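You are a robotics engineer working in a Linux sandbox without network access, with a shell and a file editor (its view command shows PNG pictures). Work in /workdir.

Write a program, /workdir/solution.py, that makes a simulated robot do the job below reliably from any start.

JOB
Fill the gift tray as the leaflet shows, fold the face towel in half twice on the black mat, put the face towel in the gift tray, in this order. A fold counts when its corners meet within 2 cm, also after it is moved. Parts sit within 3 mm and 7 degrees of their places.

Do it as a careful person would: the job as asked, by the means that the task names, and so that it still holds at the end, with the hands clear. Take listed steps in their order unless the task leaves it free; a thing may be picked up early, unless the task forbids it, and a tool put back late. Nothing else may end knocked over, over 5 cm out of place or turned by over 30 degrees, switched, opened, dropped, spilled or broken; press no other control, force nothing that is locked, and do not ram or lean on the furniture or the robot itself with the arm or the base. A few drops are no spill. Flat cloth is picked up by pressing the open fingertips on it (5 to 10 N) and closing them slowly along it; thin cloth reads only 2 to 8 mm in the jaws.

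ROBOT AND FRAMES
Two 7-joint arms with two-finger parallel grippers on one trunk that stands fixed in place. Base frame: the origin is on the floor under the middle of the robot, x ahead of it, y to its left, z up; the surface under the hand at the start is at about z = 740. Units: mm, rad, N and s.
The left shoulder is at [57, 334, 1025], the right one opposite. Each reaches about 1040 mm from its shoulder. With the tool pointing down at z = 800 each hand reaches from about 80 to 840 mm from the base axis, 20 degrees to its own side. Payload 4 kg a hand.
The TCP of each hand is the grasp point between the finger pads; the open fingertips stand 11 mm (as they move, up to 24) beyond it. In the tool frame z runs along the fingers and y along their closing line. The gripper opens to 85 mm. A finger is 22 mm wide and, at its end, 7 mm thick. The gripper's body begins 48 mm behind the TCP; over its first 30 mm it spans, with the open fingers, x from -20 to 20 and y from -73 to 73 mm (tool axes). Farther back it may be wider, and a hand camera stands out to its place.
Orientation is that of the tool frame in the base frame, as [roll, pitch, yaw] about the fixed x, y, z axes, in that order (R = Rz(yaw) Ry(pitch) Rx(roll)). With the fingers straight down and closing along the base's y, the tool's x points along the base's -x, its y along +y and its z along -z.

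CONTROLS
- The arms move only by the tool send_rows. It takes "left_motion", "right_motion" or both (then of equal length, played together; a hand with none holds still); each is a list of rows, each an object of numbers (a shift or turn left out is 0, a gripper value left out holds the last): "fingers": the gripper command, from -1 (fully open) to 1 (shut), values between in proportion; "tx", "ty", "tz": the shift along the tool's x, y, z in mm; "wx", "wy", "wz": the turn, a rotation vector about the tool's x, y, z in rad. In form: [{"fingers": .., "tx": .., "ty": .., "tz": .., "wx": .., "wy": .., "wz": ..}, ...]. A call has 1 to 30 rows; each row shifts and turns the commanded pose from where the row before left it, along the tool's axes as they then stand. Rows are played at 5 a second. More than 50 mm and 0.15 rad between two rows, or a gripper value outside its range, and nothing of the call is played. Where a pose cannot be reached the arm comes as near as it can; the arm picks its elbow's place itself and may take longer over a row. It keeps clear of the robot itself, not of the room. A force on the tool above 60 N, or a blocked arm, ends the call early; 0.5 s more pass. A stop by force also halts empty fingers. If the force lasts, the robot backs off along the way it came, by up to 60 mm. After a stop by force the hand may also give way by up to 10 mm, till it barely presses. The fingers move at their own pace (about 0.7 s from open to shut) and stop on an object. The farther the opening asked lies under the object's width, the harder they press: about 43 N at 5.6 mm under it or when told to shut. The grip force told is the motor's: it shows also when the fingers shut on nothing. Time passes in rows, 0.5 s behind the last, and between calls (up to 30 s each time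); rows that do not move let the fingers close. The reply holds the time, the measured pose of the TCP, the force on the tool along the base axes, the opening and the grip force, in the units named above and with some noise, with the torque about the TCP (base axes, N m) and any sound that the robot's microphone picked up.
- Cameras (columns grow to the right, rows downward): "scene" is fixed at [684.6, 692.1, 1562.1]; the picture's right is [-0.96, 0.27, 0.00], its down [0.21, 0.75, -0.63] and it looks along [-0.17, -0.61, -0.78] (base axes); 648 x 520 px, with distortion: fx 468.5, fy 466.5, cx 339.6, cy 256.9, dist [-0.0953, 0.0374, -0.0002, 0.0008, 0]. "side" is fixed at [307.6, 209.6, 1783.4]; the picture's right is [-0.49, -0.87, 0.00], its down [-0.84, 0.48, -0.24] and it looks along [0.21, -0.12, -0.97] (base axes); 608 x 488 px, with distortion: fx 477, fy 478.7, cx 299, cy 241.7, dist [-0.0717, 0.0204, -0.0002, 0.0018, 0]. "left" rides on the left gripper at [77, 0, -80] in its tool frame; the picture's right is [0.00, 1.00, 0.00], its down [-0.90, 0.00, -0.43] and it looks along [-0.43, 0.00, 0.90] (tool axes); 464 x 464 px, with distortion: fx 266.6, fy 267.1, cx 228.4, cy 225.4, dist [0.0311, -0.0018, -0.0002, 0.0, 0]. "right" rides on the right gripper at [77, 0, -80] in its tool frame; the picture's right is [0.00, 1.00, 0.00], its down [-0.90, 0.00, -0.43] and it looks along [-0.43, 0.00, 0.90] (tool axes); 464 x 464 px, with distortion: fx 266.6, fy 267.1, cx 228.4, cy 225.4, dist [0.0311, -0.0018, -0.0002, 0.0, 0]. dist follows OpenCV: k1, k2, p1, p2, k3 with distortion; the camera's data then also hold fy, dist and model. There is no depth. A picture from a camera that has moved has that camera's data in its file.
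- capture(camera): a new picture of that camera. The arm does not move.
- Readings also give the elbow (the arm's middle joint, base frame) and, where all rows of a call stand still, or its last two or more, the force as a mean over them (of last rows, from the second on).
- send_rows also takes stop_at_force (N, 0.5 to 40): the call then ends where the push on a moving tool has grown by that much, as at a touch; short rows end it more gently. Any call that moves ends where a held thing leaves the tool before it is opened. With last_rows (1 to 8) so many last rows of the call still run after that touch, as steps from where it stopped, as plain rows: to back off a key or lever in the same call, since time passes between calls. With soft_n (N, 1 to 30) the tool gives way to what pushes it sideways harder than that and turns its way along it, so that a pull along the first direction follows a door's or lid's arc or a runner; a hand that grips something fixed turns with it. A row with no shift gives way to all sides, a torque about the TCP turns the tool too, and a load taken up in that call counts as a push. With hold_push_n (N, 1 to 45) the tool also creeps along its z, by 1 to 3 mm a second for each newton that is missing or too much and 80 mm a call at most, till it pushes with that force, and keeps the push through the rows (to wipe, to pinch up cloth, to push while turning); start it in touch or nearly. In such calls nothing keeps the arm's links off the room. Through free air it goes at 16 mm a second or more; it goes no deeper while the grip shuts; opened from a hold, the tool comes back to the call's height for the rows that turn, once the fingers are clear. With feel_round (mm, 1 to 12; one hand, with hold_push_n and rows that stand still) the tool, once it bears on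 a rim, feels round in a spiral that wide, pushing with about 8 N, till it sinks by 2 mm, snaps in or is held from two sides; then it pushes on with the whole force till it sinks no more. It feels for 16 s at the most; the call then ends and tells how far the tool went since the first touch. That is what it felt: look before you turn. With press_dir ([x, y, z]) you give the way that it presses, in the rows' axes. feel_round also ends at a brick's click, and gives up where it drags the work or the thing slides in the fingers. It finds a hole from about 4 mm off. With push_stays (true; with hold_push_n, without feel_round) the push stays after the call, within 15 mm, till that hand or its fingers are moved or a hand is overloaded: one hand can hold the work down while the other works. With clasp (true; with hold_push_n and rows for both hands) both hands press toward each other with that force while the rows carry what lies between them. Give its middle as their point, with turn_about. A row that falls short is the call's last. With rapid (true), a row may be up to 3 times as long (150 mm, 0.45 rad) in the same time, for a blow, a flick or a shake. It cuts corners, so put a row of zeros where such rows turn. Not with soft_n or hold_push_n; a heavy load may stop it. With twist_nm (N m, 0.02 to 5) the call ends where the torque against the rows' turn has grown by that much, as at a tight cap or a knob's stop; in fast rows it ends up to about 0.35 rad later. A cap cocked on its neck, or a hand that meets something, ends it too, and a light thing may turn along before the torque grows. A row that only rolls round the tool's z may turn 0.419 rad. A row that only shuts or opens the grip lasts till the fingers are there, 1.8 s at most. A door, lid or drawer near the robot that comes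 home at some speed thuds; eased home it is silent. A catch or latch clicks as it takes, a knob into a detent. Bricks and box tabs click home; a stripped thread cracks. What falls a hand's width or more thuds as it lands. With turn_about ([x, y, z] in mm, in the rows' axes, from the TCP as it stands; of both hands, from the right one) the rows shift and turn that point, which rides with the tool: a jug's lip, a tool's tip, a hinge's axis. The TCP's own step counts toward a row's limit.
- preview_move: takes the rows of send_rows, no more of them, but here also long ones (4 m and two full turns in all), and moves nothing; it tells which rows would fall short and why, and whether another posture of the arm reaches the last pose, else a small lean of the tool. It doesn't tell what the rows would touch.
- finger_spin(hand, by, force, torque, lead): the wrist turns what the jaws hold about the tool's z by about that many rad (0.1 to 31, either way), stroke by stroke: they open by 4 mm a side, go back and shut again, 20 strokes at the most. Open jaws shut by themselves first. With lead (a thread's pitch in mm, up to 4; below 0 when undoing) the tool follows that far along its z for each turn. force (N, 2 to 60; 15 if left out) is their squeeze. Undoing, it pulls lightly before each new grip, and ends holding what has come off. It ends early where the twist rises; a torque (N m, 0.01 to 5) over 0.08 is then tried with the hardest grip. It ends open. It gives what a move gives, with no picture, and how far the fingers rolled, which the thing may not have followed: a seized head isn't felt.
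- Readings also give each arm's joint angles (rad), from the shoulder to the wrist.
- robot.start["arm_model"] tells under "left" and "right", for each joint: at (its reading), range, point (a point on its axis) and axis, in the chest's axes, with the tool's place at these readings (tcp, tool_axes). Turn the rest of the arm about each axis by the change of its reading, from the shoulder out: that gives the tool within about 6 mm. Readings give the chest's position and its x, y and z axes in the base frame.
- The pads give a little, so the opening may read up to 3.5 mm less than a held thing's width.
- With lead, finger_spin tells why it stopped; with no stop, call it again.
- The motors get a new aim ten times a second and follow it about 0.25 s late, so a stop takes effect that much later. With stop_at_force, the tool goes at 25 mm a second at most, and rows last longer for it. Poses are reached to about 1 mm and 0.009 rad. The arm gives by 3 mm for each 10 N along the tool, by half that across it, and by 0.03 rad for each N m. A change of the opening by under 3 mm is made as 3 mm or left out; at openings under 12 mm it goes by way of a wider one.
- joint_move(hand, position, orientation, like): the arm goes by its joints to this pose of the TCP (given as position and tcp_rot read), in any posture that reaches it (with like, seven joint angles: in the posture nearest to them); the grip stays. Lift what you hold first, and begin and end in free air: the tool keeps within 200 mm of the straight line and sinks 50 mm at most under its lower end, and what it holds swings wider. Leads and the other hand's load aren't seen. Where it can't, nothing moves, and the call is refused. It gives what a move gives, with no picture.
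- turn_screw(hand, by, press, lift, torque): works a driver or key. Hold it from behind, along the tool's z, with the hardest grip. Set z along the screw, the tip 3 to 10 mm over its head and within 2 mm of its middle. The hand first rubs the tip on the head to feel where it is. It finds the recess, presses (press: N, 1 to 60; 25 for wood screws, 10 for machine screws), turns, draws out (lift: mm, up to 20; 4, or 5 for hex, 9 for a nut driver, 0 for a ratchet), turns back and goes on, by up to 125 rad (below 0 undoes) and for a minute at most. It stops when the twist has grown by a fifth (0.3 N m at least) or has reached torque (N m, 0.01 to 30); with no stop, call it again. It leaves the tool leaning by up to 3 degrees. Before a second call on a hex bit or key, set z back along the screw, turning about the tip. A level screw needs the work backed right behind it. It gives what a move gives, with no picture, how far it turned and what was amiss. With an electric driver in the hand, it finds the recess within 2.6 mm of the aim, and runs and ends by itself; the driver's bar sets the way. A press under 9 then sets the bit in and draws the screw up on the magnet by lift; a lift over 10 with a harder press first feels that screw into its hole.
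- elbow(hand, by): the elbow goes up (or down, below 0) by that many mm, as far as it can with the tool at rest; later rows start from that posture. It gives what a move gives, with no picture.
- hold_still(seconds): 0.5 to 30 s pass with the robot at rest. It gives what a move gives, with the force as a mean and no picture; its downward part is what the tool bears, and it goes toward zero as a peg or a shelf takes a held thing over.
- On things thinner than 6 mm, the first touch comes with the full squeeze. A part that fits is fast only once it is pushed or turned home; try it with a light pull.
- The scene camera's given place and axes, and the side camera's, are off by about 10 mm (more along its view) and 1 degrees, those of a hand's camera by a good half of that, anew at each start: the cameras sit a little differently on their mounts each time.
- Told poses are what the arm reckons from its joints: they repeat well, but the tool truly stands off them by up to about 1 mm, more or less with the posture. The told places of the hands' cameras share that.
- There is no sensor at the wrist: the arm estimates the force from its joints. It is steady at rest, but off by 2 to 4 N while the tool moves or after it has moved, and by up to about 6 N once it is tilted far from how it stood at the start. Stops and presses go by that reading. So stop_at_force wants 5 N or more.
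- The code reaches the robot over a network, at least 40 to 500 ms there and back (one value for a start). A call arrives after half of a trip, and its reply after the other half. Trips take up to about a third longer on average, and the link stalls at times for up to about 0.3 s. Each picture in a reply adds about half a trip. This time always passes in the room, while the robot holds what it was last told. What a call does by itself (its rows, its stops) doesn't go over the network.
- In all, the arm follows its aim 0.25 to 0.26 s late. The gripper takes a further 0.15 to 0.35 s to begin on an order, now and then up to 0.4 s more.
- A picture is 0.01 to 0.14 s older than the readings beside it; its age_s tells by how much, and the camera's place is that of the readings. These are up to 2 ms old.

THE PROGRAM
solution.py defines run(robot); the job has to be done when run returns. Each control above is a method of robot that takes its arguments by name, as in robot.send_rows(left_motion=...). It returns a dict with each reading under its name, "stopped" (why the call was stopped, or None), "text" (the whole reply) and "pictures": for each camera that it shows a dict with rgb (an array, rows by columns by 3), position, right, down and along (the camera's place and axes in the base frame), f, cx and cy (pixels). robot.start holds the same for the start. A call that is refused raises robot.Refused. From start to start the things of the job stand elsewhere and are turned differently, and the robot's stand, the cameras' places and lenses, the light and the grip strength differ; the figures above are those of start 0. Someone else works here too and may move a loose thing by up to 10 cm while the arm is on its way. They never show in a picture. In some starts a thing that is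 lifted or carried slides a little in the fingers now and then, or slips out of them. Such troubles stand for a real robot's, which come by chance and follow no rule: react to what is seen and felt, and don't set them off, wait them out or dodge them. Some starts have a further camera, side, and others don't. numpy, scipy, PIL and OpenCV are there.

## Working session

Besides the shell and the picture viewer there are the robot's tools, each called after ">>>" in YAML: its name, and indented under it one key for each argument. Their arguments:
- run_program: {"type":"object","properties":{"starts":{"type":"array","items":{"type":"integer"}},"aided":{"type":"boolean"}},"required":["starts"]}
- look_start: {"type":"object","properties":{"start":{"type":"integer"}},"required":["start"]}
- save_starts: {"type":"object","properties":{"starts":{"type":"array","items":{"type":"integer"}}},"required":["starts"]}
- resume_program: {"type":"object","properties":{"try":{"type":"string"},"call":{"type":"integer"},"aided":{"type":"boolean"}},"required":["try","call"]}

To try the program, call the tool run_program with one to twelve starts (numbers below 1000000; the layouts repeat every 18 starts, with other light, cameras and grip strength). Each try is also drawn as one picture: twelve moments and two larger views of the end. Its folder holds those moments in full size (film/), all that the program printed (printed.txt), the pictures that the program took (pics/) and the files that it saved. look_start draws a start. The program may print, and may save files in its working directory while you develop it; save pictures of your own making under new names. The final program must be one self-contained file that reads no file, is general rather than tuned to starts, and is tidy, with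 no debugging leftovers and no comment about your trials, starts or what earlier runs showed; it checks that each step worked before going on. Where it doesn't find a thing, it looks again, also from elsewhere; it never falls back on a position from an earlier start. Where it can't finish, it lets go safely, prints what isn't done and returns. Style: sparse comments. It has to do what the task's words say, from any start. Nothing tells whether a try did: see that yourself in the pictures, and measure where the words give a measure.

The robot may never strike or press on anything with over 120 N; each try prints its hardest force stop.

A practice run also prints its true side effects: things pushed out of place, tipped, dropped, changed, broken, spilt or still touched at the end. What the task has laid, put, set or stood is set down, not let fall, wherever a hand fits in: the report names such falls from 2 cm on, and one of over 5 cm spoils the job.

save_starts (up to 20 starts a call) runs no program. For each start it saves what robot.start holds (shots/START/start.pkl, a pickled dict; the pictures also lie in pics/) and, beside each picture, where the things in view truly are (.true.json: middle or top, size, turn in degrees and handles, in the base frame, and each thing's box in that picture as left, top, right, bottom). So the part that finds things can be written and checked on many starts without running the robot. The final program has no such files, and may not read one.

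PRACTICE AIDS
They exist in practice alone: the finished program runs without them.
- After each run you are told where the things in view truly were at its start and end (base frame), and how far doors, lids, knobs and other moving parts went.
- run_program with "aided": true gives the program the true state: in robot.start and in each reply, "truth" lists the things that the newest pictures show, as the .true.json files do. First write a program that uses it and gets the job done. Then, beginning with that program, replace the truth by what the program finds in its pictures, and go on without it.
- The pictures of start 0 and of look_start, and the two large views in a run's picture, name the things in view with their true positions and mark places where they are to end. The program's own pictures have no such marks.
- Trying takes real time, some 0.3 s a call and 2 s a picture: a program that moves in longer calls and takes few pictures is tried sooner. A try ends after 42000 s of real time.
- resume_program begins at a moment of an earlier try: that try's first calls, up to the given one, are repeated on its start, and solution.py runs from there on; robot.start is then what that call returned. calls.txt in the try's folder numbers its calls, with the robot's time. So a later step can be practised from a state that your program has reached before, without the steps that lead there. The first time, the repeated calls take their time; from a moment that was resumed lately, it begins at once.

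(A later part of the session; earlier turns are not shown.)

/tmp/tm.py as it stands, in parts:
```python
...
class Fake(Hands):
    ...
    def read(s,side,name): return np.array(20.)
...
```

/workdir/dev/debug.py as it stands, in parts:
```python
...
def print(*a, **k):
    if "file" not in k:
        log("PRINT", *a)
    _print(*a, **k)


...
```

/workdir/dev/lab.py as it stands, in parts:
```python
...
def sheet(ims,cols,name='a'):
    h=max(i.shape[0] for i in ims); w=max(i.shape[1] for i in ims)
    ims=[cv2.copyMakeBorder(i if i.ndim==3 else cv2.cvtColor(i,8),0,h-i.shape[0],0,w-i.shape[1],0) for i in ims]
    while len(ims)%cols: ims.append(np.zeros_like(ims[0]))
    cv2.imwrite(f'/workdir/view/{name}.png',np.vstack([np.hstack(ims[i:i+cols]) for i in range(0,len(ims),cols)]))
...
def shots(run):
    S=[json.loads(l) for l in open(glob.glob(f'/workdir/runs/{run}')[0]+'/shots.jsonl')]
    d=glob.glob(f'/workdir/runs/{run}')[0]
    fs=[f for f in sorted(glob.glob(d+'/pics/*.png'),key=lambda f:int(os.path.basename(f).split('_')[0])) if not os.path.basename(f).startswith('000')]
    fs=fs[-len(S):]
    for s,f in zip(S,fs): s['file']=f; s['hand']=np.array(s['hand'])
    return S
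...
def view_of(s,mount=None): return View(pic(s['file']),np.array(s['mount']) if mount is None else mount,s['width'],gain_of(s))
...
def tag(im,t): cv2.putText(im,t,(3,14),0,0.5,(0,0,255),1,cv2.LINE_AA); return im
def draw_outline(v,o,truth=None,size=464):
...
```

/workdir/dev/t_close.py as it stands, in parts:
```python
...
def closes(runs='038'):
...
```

```bash
cd /workdir; python dev/cyc.py 038 | tail -3; cat dev/t_close.py dev/t_kink.py dev/t_last.py; sed -n 1,60p dev/lab.py
```

```text
strip  41 median [[4.0, -9.0], [-2.0, -13.0]] sd [[4.9, 3.9], [5.5, 4.4]]
mat  36 median [[2.5, -7.0], [-0.5, -9.0], [-2.0, -1.5]] sd [[4.7, 3.7], [5.6, 2.7], [12.5, 29.3]]
tray  31 median [[3.0, -6.0], [2.0, -5.0], [4.0, -4.0]] sd [[5.8, 8.6], [7.1, 7.0], [8.4, 11.4]]
exec(open('/workdir/dev/lab.py').read())
import re
def closes(runs='038'):
    for f in sorted(glob.glob(f'/workdir/runs/{runs}_*/log.txt')):
        run=f.split('/')[-2]; S=None; got=[]
        for l in open(f):
            if ' CLOSE ' in l:
                S=S or shots(run); t=float(l.split()[0]); got.append([s for s in S if s['t']<=t+0.01 and s['side']=='right'][-1])
            elif ' PACKET ' in l and got:
                t=float(l.split()[0]); got.append([s for s in S if s['t']<=t+0.01 and s['side']=='right'][-1])
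                yield run,t,got,np.array([list(map(int,m.split())) for m in re.findall(r'\((-?\d+ -?\d+ -?\d+)\)',l)]),int(l.split()[-1]); got=[]
if __name__=='__main__':
    ims=[]; size=int(os.environ.get('SZ',230)); ks=list(map(int,sys.argv[2]))
    C=sorted(closes(sys.argv[1]),key=lambda c:-c[4])
    if len(sys.argv)>3: C=[C[int(i)] for i in sys.argv[3:]]
    for run,t,got,rel,mx in C:
      for k in ks:
        s=got[k]; v=view_of(s); P=np.array(s['truth']['face towel']['own_corners']); c=P.mean(0)
        uv=v.project(c); n=110*v.lens[0,0]/((c-v.eye)@v.axes[2]); f=size/n
        M=np.array([[-f,0,size/2+f*uv[0]],[0,-f,size*(0.65 if k==0 else 0.5)+f*uv[1]]])
        im=cv2.warpAffine(cv2.imread(s['file']),M,(size,size),flags=cv2.INTER_CUBIC)
        for p in v.project(P): cv2.circle(im,tuple(np.round(M@np.r_[p,1]).astype(int)),1,(255,0,0),-1)
        ims.append(tag(im,f"{run[-2:]} {t:.0f} ={mx}"))
    sheet(ims,int(os.environ.get('COLS',8)))
__name__='x'
exec(open('/workdir/dev/t_close.py').read())
def frame(got):
    s=got[-1]; T=s['truth']; o=Outline(view_of(s),s['hand'][:2],758); c=np.array(T['face towel']['own_corners']).mean(0)[:2]
    box=o.box(); i=norm(box-c).argmin(); a,b=box[(i+1)%4]-box[i],box[i-1]-box[i]
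    back,left=(unit(a),unit(b)) if norm(a)<norm(b) else (unit(b),unit(a))
    return o.square_corner(box[i],(-left,-back)),left,back
ims=[]
for run,t,got,rel,mx in sorted(closes(sys.argv[1]),key=lambda c:-c[4]):
    corner,left,back=frame(got); v=view_of(got[0])
    g=Grid((-20,-25),(100,45),0.5); uv=v.project(flat(corner+g.xy@[left,back],756))
    shade=np.log(sample(v.rgb[...,1],uv)+0.05); mask=cv2.erode(cv2.morphologyEx((sample(towel_image(v)*v.clear,uv)>0.5).astype(np.uint8),cv2.MORPH_CLOSE,np.ones((9,9))),np.ones((5,5)))
    gv,gu=np.gradient(cv2.GaussianBlur(shade,(0,0),1.5),0.5)
    zone=(g.xy[...,0]>20)&(g.xy[...,0]<85)&(g.xy[...,1]<g.xy[...,0]-18)&(mask>0)
    kink=np.maximum(np.abs(gu)-0.35*np.abs(gv)-0.012,0)*zone
    im=(np.clip(sample(v.rgb,uv)[...,::-1],0,1)*255).astype(np.uint8); im[...,0]=np.maximum(im[...,0],np.clip(kink*8000,0,255))
    ims.append(tag(im[::-1].copy(),f'{mx} k{kink.sum()/4:.1f}')); print(mx,round(kink.sum()/4,1),end=' | ')
sheet(ims,6)
# t_last.py RUN first last [cols size]: hand pictures of calls first..last
exec(open('/workdir/dev/lab.py').read())
run,a,b=sys.argv[1],int(sys.argv[2]),int(sys.argv[3]); cols=int(sys.argv[4]) if len(sys.argv)>4 else 4; sz=int(sys.argv[5]) if len(sys.argv)>5 else 350
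d=glob.glob(f'/workdir/runs/{run}')[0]
fs=sorted((f for f in glob.glob(d+'/pics/*.png') if a<=int(os.path.basename(f).split('_')[0])<=b),key=lambda f:int(os.path.basename(f).split('_')[0]))
sheet([tag(cv2.resize(rot(cv2.imread(f)),(sz,sz),interpolation=cv2.INTER_AREA),os.path.basename(f)[:-4]) for f in fs],cols); print(len(fs))
import glob,json,os,pickle,sys,time
from itertools import combinations
for _f in sorted(glob.glob('/workdir/src/*.py')): exec(open(_f).read())
exec(open('/workdir/dev/debug.py').read()); _D['offline']=True; print=_print
np.set_printoptions(precision=2,suppress=True,linewidth=200)
def pic(f):
    p=json.load(open(f[:-4]+'.json')); p['rgb']=cv2.imread(f)[...,::-1].copy(); return p
def views(run,side,mount,sel=None,**k):
    fs=[f for f in sorted(glob.glob(f'{run}/pics/*_{side}.png')) if not os.path.basename(f).startswith('000')]
    return [View(pic(f),mount,**k) for f in (fs if sel is None else [fs[i] for i in sel])]
def bgr(v): return (np.clip(v.rgb[...,::-1],0,1)*255).astype(np.uint8)
def sheet(ims,cols,name='a'):
    h=max(i.shape[0] for i in ims); w=max(i.shape[1] for i in ims)
    ims=[cv2.copyMakeBorder(i if i.ndim==3 else cv2.cvtColor(i,8),0,h-i.shape[0],0,w-i.shape[1],0) for i in ims]
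    while len(ims)%cols: ims.append(np.zeros_like(ims[0]))
    cv2.imwrite(f'/workdir/view/{name}.png',np.vstack([np.hstack(ims[i:i+cols]) for i in range(0,len(ims),cols)]))
def true_tray(T):
    t=T['gift tray']; c=np.array(t['centre']); y=np.deg2rad(t['yaw'])+PI/2
    if heading(y)@(c[:2]-T['gift tray_top']['top'][:2])<0: y+=PI
    return pose(c[:2],c[2]+15,y)
def shots(run):
    S=[json.loads(l) for l in open(glob.glob(f'/workdir/runs/{run}')[0]+'/shots.jsonl')]
    d=glob.glob(f'/workdir/runs/{run}')[0]
    fs=[f for f in sorted(glob.glob(d+'/pics/*.png'),key=lambda f:int(os.path.basename(f).split('_')[0])) if not os.path.basename(f).startswith('000')]
    fs=fs[-len(S):]
    for s,f in zip(S,fs): s['file']=f; s['hand']=np.array(s['hand'])
    return S
_G={}
def gain_of(s):
    d=os.path.dirname(s['file']); k=(d,s['side'])
    if k not in _G:
        fs=sorted((f for f in glob.glob(f"{d}/*_{s['side']}.png") if not os.path.basename(f).startswith('000')),key=lambda f:int(os.path.basename(f).split('_')[0]))
        _G[k]=white_balance(View(pic(fs[0]),np.zeros(6),85.0)) if s['side']!='scene' else 1.0
    return _G[k]
def view_of(s,mount=None): return View(pic(s['file']),np.array(s['mount']) if mount is None else mount,s['width'],gain_of(s))
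def rot(im): return cv2.rotate(im,cv2.ROTATE_180)
def tag(im,t): cv2.putText(im,t,(3,14),0,0.5,(0,0,255),1,cv2.LINE_AA); return im
def draw_outline(v,o,truth=None,size=464):
    k=size/464; im=cv2.resize(rot(bgr(v)),(size,size),interpolation=cv2.INTER_AREA)
    P=lambda xy,z=CLOTH_Z: np.round((463-v.project(flat(xy,z)))*k).astype(int)
    if o is not None:
      for p,s in zip(P(o.points[::2]),o.seen[::2]): cv2.circle(im,tuple(p),0,(0,160,0) if s else (255,0,255),-1)
      for c in o.corners():
        if c.flaw<9:
            p=P(c.place); cv2.line(im,tuple(p),tuple(P(c.place+c.inward*21)),(255,0,0),1); cv2.putText(im,f'{c.flaw:.1f}',tuple(p+[4,-4]),0,0.42,(255,255,0),1,cv2.LINE_AA)
    if truth and 'face towel' in truth:
        for i,c in enumerate(truth['face towel']['own_corners']):
            p=P(np.array(c[:2]),c[2]); cv2.circle(im,tuple(p),3,(0,0,255),1); cv2.putText(im,'ABCD'[i],tuple(p+[-12,12]),0,0.4,(0,0,255),1,cv2.LINE_AA)
    return im
```

```bash
cd /workdir; cat > dev/t_ear.py <<'E'
exec(open('/workdir/dev/lab.py').read())
ims=[]
for run,t in (('041_start118',1019.0),('041_start121',1307.7),('041_start119',1322.1)):
    S=[s for s in shots(run) if t-22<s['t']<=t+0.01][-4:]
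    for s in S:
        v=view_of(s); ims.append(tag(draw_outline(v,None,s['truth'],360),f"{run[-3:]} {s['t']:.0f} {s['side']}"))
    while len(ims)%4: ims.append(ims[-1]*0)
sheet(ims,4)
E
python dev/t_ear.py; awk '$1>985 && $1<1020' runs/041_start118/log.txt | cut -c1-250
```

```text
 989.0    pinch right [628.1 -24.5 768.9] [-0.  0.] 769.6 w 4.4 18.8 gap 24.39
 995.5    creep [ 5.72 29.89] [464.7 270.8] [470.3 -31. ] TRUE [[468,295,754],[405,311,747],[414,-47,745],[471,-48,757]] open 0.54 top 781.0 sides [65,358,58,343]
 998.0    creep [0.   5.03] [459.3 270.7] [440.6 -32. ] TRUE [[463,295,755],[402,310,747],[404,-43,745],[442,-49,757]] open 0.5 top 779.0 sides [63,353,40,345]
1000.4    creep [0. 0.] [459.4 269.9] [435.1 -31. ] TRUE [[462,294,755],[402,309,747],[399,-43,745],[436,-48,757]] open 0.5 top 778.0 sides [62,352,39,343]
1000.4 folding [459.4 269.9 781.7] [435.1 -31.  781.5]
1012.2 SLACK 6.0
1019.0 overview 45740.8 [[399, -55], [535, -55], [536, 312], [400, 312]] [<401,307 @-45 f0.9>, <399,-48 @44 f1.5>, <523,-57 @129 f2.7>, <523,312 @-128 f2.8>] TRUE [[485,287,758],[401,309,747],[400,-44,745],[401,-43,762]] open 0.51 top 781.0 sides [88
1019.0 STRIP [136.   366.38] 355.52 [123.64 124.92] 0.92 R (1 1 17) L (84 -22 11)
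```

View /workdir/view/a.png

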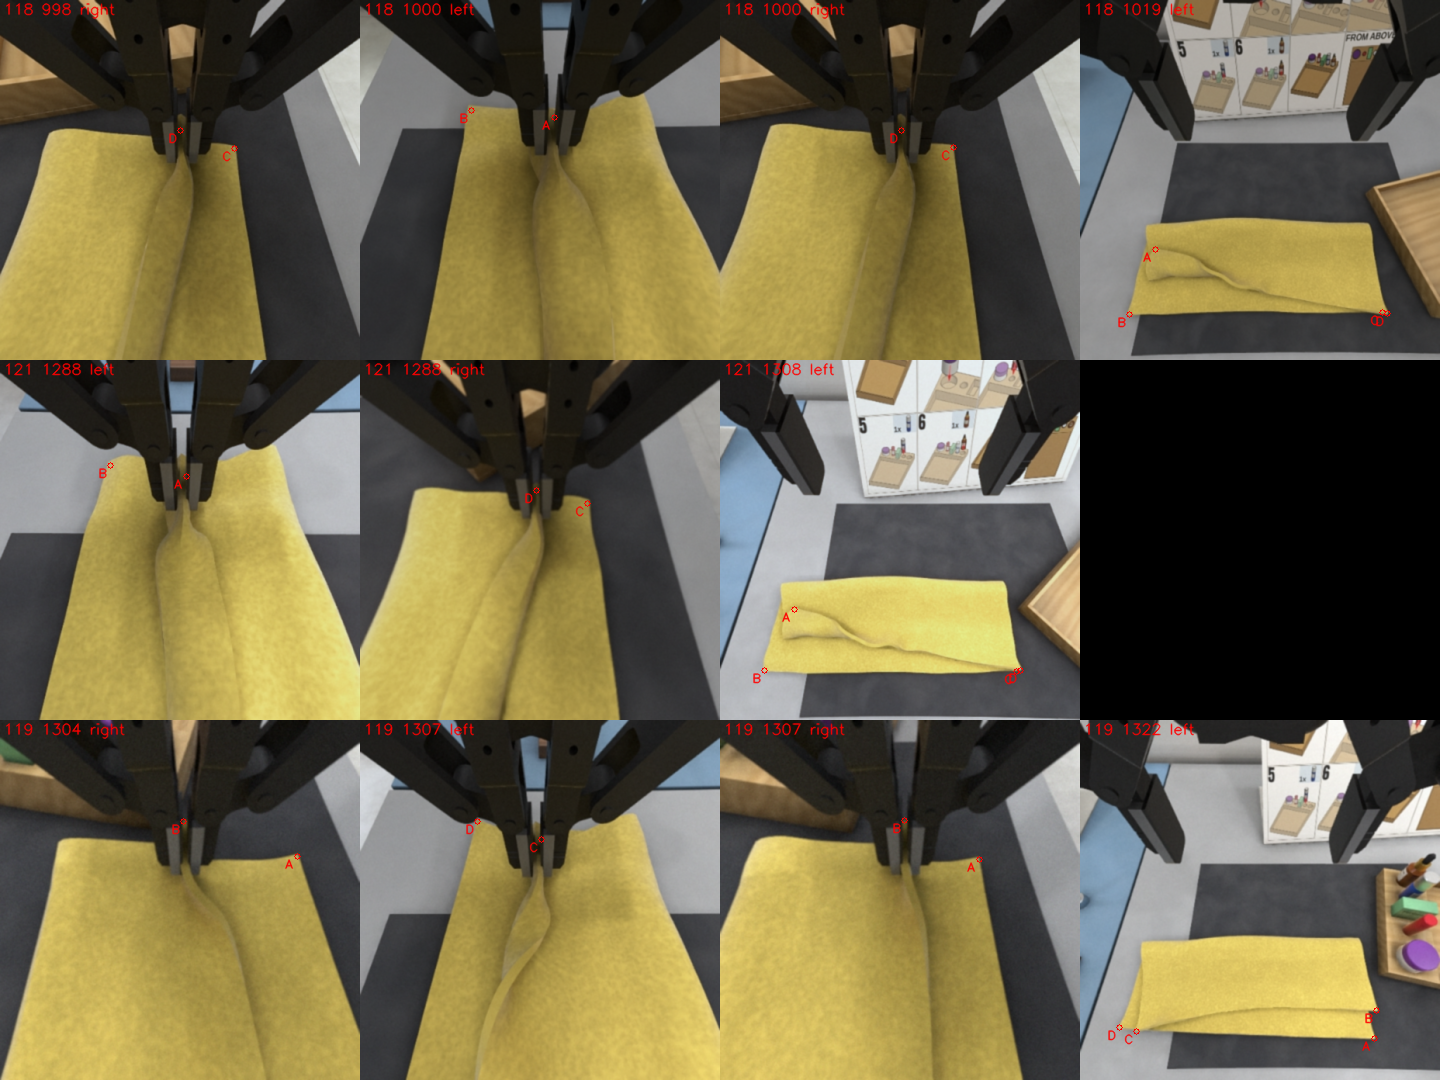

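```bash
cd /workdir; SZ=240 COLS=8 python dev/t_close.py 041 0123 1 2 3 4 5 6 8 13 15 16
```

```text
(no output)
```

View /workdir/view/a.png

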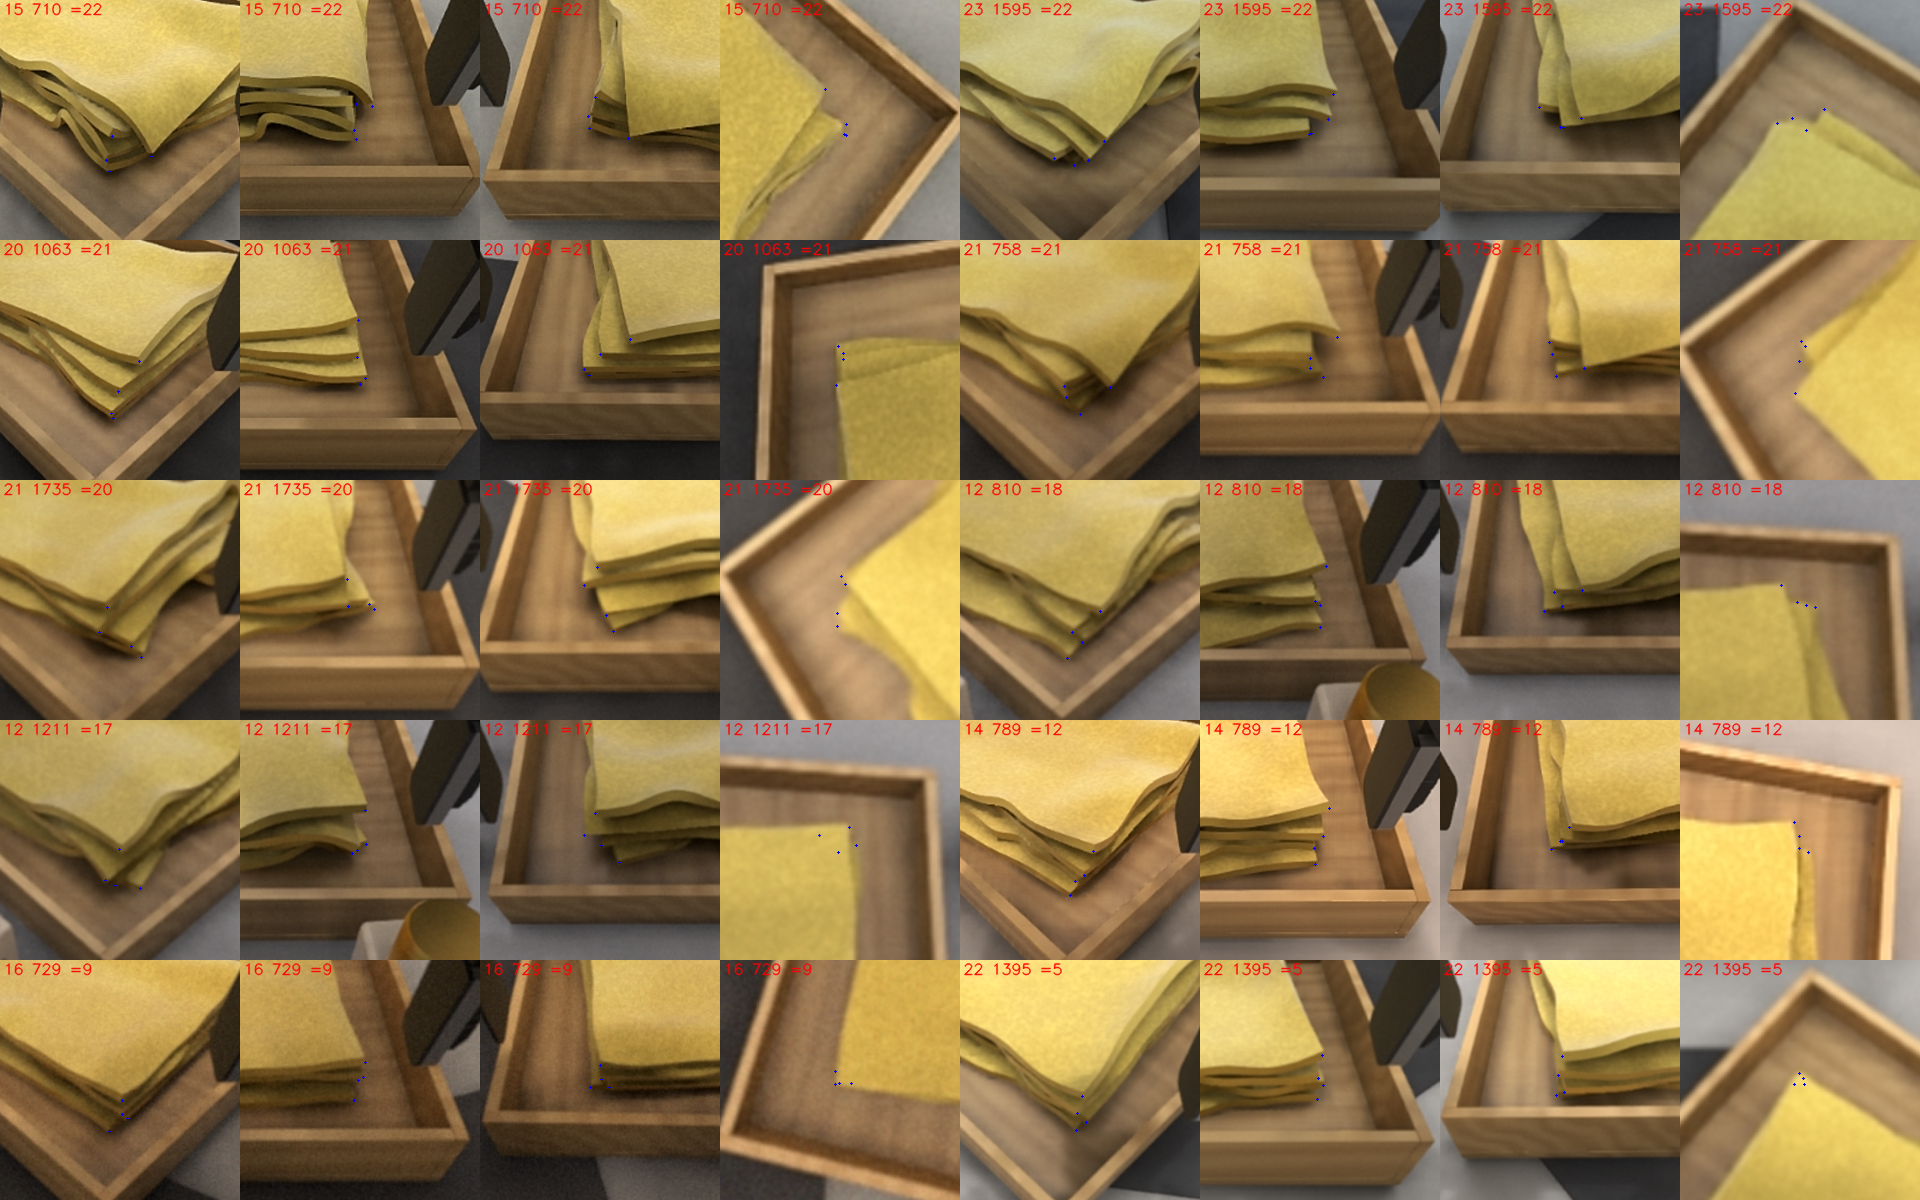

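```bash
cd /workdir; cat > /tmp/a.py <<'E'
__name__='x'
exec(open('/workdir/dev/t_close.py').read())
for r in ('036','037','038'):
  for run,t,got,rel,mx in sorted(closes(r),key=lambda c:-c[4]): print(run,t,len(got),mx,rel.tolist())
E
python /tmp/a.py | cut -c1-110 | head -40; SZ=240 COLS=8 python dev/t_close.py 038 01 0 1 2 3 4 5 6 7 8 9 10 11 20 22 25 28; cat src/b_view.py
```

```text
038_start54 1117.9 3 35 [[1, -32, 0], [-7, -32, 13], [4, -35, 14]]
038_start59 1959.6 3 24 [[-10, -8, 6], [-17, -17, 12], [-13, -10, 30]]
038_start56 2228.4 3 23 [[15, -17, 1], [11, -17, 9], [12, -19, 19]]
038_start59 746.7 3 22 [[-1, 3, 6], [10, -7, 8], [18, -8, 18]]
038_start62 1117.8 3 22 [[2, 1, 6], [4, 2, 12], [2, 22, 26]]
038_start60 1457.8 3 21 [[-1, 11, 8], [1, 7, 13], [10, 19, 33]]
038_start55 2137.3 3 20 [[-7, 11, 4], [-13, -8, 13], [-12, -8, 31]]
038_start65 1705.5 3 20 [[-2, -5, 5], [-9, -1, 10], [-14, 12, 18]]
038_start56 1601.0 3 18 [[5, -7, 1], [2, -11, 8], [9, -16, 26]]
038_start63 1524.9 3 18 [[14, -8, 3], [10, -6, 9], [16, -8, 28]]
038_start65 778.2 3 18 [[-4, -6, 0], [-8, -12, 8], [-9, -15, 26]]
038_start63 1076.8 3 17 [[-3, 11, 8], [5, -1, 9], [13, 5, 21]]
038_start64 1675.3 3 17 [[1, -7, 5], [-6, -8, 10], [-7, 8, 18]]
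038_start55 909.5 3 16 [[-7, 14, 8], [2, 6, 6], [3, 16, 33]]
038_start57 2203.1 3 16 [[-2, 5, 7], [6, -5, 5], [-4, 7, 20]]
038_start63 1956.7 3 16 [[3, -5, 7], [12, -10, 12], [12, 6, 18]]
038_start60 2316.1 3 15 [[9, -6, 6], [8, -5, 12], [8, 9, 21]]
038_start54 2358.8 3 13 [[9, -9, 4], [-3, -6, 8], [4, -4, 19]]
038_start62 2296.7 3 13 [[1, -5, 5], [-2, -3, 11], [-7, 4, 21]]
038_start56 1065.8 3 12 [[4, -8, 5], [4, -6, 12], [11, -6, 19]]
038_start59 1178.2 3 12 [[0, -8, 4], [-8, -5, 11], [3, -5, 20]]
038_start62 1722.1 3 12 [[8, -8, 5], [6, -5, 12], [9, -5, 17]]
038_start60 1099.0 3 11 [[5, -8, 5], [5, -5, 13], [10, -4, 23]]
038_start65 1245.1 3 11 [[9, -7, 4], [4, -4, 11], [4, -4, 24]]
038_start55 1605.7 3 10 [[4, -3, 5], [6, -7, 9], [10, 0, 23]]
038_start57 1282.1 3 10 [[7, -7, 3], [-1, -5, 13], [3, -4, 19]]
038_start61 2010.4 3 10 [[3, -4, 5], [-1, 0, 11], [-3, 4, 20]]
038_start64 1162.6 3 10 [[3, -9, 1], [-6, -7, 6], [4, -5, 26]]
038_start61 1382.3 3 9 [[9, -4, 6], [6, 0, 10], [8, 3, 22]]
038_start61 964.2 3 8 [[6, -6, 3], [2, -7, 10], [0, -4, 25]]
038_start64 2197.3 3 8 [[5, -6, 5], [0, -4, 12], [6, -3, 18]]


# ---------------------------------------------------------------- pictures

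def band(x, low, high, soft):
    return np.clip(np.minimum(x - low, high - x) / soft + 0.5, 0, 1)


def sample(image, uv):
    uv = np.asarray(uv, np.float32)
    grid = uv if uv.ndim == 3 else uv.reshape(1, -1, 2)
    found = cv2.remap(image, grid, None, cv2.INTER_LINEAR, borderMode=cv2.BORDER_CONSTANT)
    return found.reshape(uv.shape[:-1] + image.shape[2:])


class View:
    """A hand camera's picture. `mount` is that camera's shift and turn from its told place."""

    def __init__(self, picture, mount, opening, gain=1.0):
        self.mount = mount
        self.told_eye = np.array(picture["position"], float)
        self.told_axes = np.array([picture["right"], picture["down"], picture["along"]], float)
        self.lens = np.array([[picture["f"], 0, picture["cx"]],
                              [0, picture.get("fy", picture["f"]), picture["cy"]], [0, 0, 1.0]])
        self.dist = np.array(picture.get("dist", np.zeros(5)), float)
        self.rgb = cv2.GaussianBlur((picture["rgb"] / 255 * gain).astype(np.float32), (0, 0), 0.6)
        self.clear = self.past_fingers(self.rgb.shape[:2], opening)
        self.hue, self.sat, self.val = cv2.split(cv2.cvtColor(self.rgb, cv2.COLOR_RGB2HSV))
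        self.tints = {}

    def past_fingers(self, shape, opening):
        """1 where the gripper does not block the view."""
        inner = opening / 250
        finger = np.array([[inner - 0.05, 0.2], [inner, 0.13], [inner + 0.16, 0.13], [inner + 0.45, 0.4],
                           [2, 0.4], [2, 2], [0, 2], [0, 0.66], [inner - 0.05, 0.66], [inner - 0.02, 0.45],
                           [inner - 0.05, 0.33]])
        clear = np.zeros(shape, np.float32)
        clear[2:-2, 2:-2] = 1
        for side in (1, -1):
            corners = finger * [side, 1] * np.diag(self.lens)[:2] + self.lens[:2, 2]
            cv2.fillPoly(clear, [corners.astype(np.int32)], 0)
        return clear

    @property
    def eye(self):
        return self.told_eye + self.mount[:3] @ self.told_axes

    @property
    def axes(self):
        return Rotation.from_rotvec(self.mount[3:]).as_matrix() @ self.told_axes

    def project(self, points):
        seen = (np.asarray(points, float) - self.eye) @ self.axes.T
        x, y = np.moveaxis(np.clip(seen[..., :2] / np.maximum(seen[..., 2:], 1e-3), -1.6, 1.6), -1, 0)
        k1, k2, p1, p2, k3 = self.dist
        r2 = x * x + y * y
        gain = 1 + r2 * (k1 + r2 * (k2 + r2 * k3))
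        bent = np.stack([x * gain + 2 * p1 * x * y + p2 * (r2 + 2 * x * x),
                         y * gain + 2 * p2 * x * y + p1 * (r2 + 2 * y * y)], -1)
        return bent * np.diag(self.lens)[:2] + self.lens[:2, 2]

    def on_plane(self, uv, z):
        ideal = cv2.undistortPoints(np.asarray(uv, float).reshape(-1, 1, 2), self.lens, self.dist)[:, 0]
        rays = flat(ideal, 1.0) @ self.axes
        return self.eye + rays * (z - self.eye[2]) / np.minimum(rays[:, 2:], -0.05)

    def sees(self, points):
        return sample(self.clear, self.project(points)) > 0.99

    def without(self, bodies):
        """This view with what lies behind the hulls of some point sets left out."""
        view = copy(self)
        view.clear = self.clear.copy()
        for points in bodies:
            hull = cv2.convexHull(np.round(self.project(points)).astype(np.int32))
            cv2.fillConvexPoly(view.clear, hull, 0)
            cv2.polylines(view.clear, [hull], True, 0, 3)
        return view

    def tint(self, low, high, sat, val=0.12):
        """0 to 1: how well each pixel lies in a range of hues, in degrees."""
        key = (low, high, sat, val)
        if key not in self.tints:
            hue = (self.hue - low + 30) % 360 - 30
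            self.tints[key] = band(hue, 0, high - low, 4) * band(self.sat, sat, 9, 0.1) * band(self.val, val, 9, 0.06)
        return self.tints[key]


class Grid:
    """A plan of the table."""

    def __init__(self, low, high, cell):
        self.low, self.cell = np.array(low, float), cell
        xs, ys = (np.arange(a, b, cell) for a, b in zip(low, high))
        self.xy = np.stack(np.meshgrid(xs, ys), -1)

    def plan(self, views, image_of, z):
        """Mean of the views' images on the plane at z, and where any of them sees it."""
        total = count = 0
        for view in views:
            uv = view.project(flat(self.xy, z))
            seen = sample(view.clear, uv) > 0.99
            total, count = total + sample(image_of(view), uv) * seen, count + seen
        return (total / np.maximum(count, 1)).astype(np.float32), count > 0

    def cells(self, xy):
        return (np.asarray(xy, float) - self.low) / self.cell


def white_balance(view):
    """The gains for red, green and blue that make the table's grey neutral."""
    points = flat(Grid((200, -380), (750, 380), 6).xy.reshape(-1, 2), TABLE_Z)
    pixels = sample(view.rgb, view.project(points))[view.sees(points)]
    gain = np.ones(3)
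    for limit in (0.36, 0.16, 0.1):
        tinted = pixels * gain
        grey = pixels[(np.ptp(tinted, axis=1) < limit * tinted.max(1)) & (pixels.max(1) < 0.97)]
        if len(grey) > 200:
            grey = grey[grey.max(1) > 0.6 * np.percentile(grey.max(1), 90)]
            gain = np.median(grey.mean(1, keepdims=True) / grey, axis=0)
    return gain


def find_rectangle(grid, likeness, size, yaws):
    """Best (score, place, yaw) of a rectangle that is like the thing inside and unlike it round about."""
    span = np.arange(-(n := int(np.hypot(*size) / 2 / grid.cell) + 6), n + 1) * grid.cell
    offsets = np.stack(np.meshgrid(span, span), -1)
    best = (-np.inf, None, None)
    for yaw in yaws:
        gap = box_gap(pose((0, 0), 0, yaw), size, offsets)
        inside, rim, ring = gap < 0, (gap < 0) & (gap > -25), (gap > 3) & (gap < 25)
        kernel = (inside / inside.sum() + rim / rim.sum() - ring / ring.sum()) / 3
        score = cv2.filter2D(likeness, -1, kernel.astype(np.float32), borderType=cv2.BORDER_CONSTANT)
        at = np.unravel_index(score.argmax(), score.shape)
        if score[at] > best[0]:
            best = (float(score[at]), grid.xy[at], yaw)
    return best


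def find_edges(view, image, points, tangents, outward, reach):
    """Where `image` rises most in the outward direction near each outline point.

    Returns the places in the picture, the normals there and the strength of each edge, NaN if it is hidden.
    """
    uv = view.project(points)
    normal = unit(across(view.project(points + tangents) - uv))
    normal *= np.sign(np.sum(normal * (view.project(points + outward) - uv), 1))[:, None]
    steps = np.arange(-reach - 1.5, reach + 1.6, 0.5)
    line = uv[:, None] + normal[:, None] * steps[:, None]
    profile = sum(sample(image, line + side * across(normal)[:, None]) for side in (-1, 0, 1)) / 3
    rise = profile[:, 4:] - profile[:, :-4]
    rise = norm(rise) if rise.ndim == 3 else rise
    index = np.argmax(rise[:, 1:-1] * (1 - 0.4 * (steps[3:-3] / reach) ** 2), 1) + 1
    before, peak, after = (rise[np.arange(len(uv)), index + k] for k in (-1, 0, 1))
    shift = np.clip((after - before) / np.maximum(2 * (2 * peak - before - after), 1e-6), -1, 1)
    strength = np.where(sample(view.clear, line).min(1) > 0.99, peak * (peak >= np.maximum(before, after)), np.nan)
    return uv + normal * (steps[index + 2] + shift / 2)[:, None], normal, strength


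def fit_outline(views, outline, start, spread, reaches, mount_spread=None):
    """Move a thing's pose until its outline lies on the pictures' edges.

    outline(view, pose) yields (image, points, tangents, outward), the vectors in the thing's frame.
    With mount_spread the camera's mount is fitted too. Returns the pose and the share of the
    visible outline that lies on an edge.
    """
    mount = views[0].mount
    free = 6 if mount_spread is None else 12
    prior = np.r_[start, mount][:free]
    scale = np.r_[spread, () if mount_spread is None else mount_spread]
    state, visible = np.zeros(free), 0

    def apply(x):
        values = prior + x * scale
        if free > 6:
            mount[:] = values[6:]
        return values[:6]

    def misses(x):
        q = apply(x)
        return np.concatenate([np.sum((view.project(to_base(q, points)) - edge) * normal, 1)
                               for view, points, edge, normal, _ in matches])

    for reach in reaches:
        q, matches, visible = apply(state), [], 0
        turn = turn_of(q)
        for view in views:
            for image, points, tangents, outward in outline(view, q):
                if not len(points):
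                    continue
                placed = to_base(q, points)
                edge, normal, strength = find_edges(view, image, placed, tangents @ turn.T,
                                                    outward @ turn.T, reach)
                found = strength > 0.025
                visible += np.isfinite(strength).sum()
                matches.append((view, points[found], edge[found], normal[found], strength[found]))
        if sum(len(match[1]) for match in matches) < 12:
            return apply(np.zeros(free)), 0.0
        weight = np.sqrt(np.minimum(np.concatenate([match[4] for match in matches]) / 0.1, 1))
        soft = reach / 4

        def cost(x):
            miss = misses(x) / soft
            return np.r_[weight * soft * np.sign(miss) * np.sqrt(np.log1p(miss ** 2)), x * 0.7]

        state = least_squares(cost, state, method="lm", max_nfev=8 * free).x
    return apply(state), float(np.sum(np.abs(misses(state)) < 1.2) / max(visible, 1))
```

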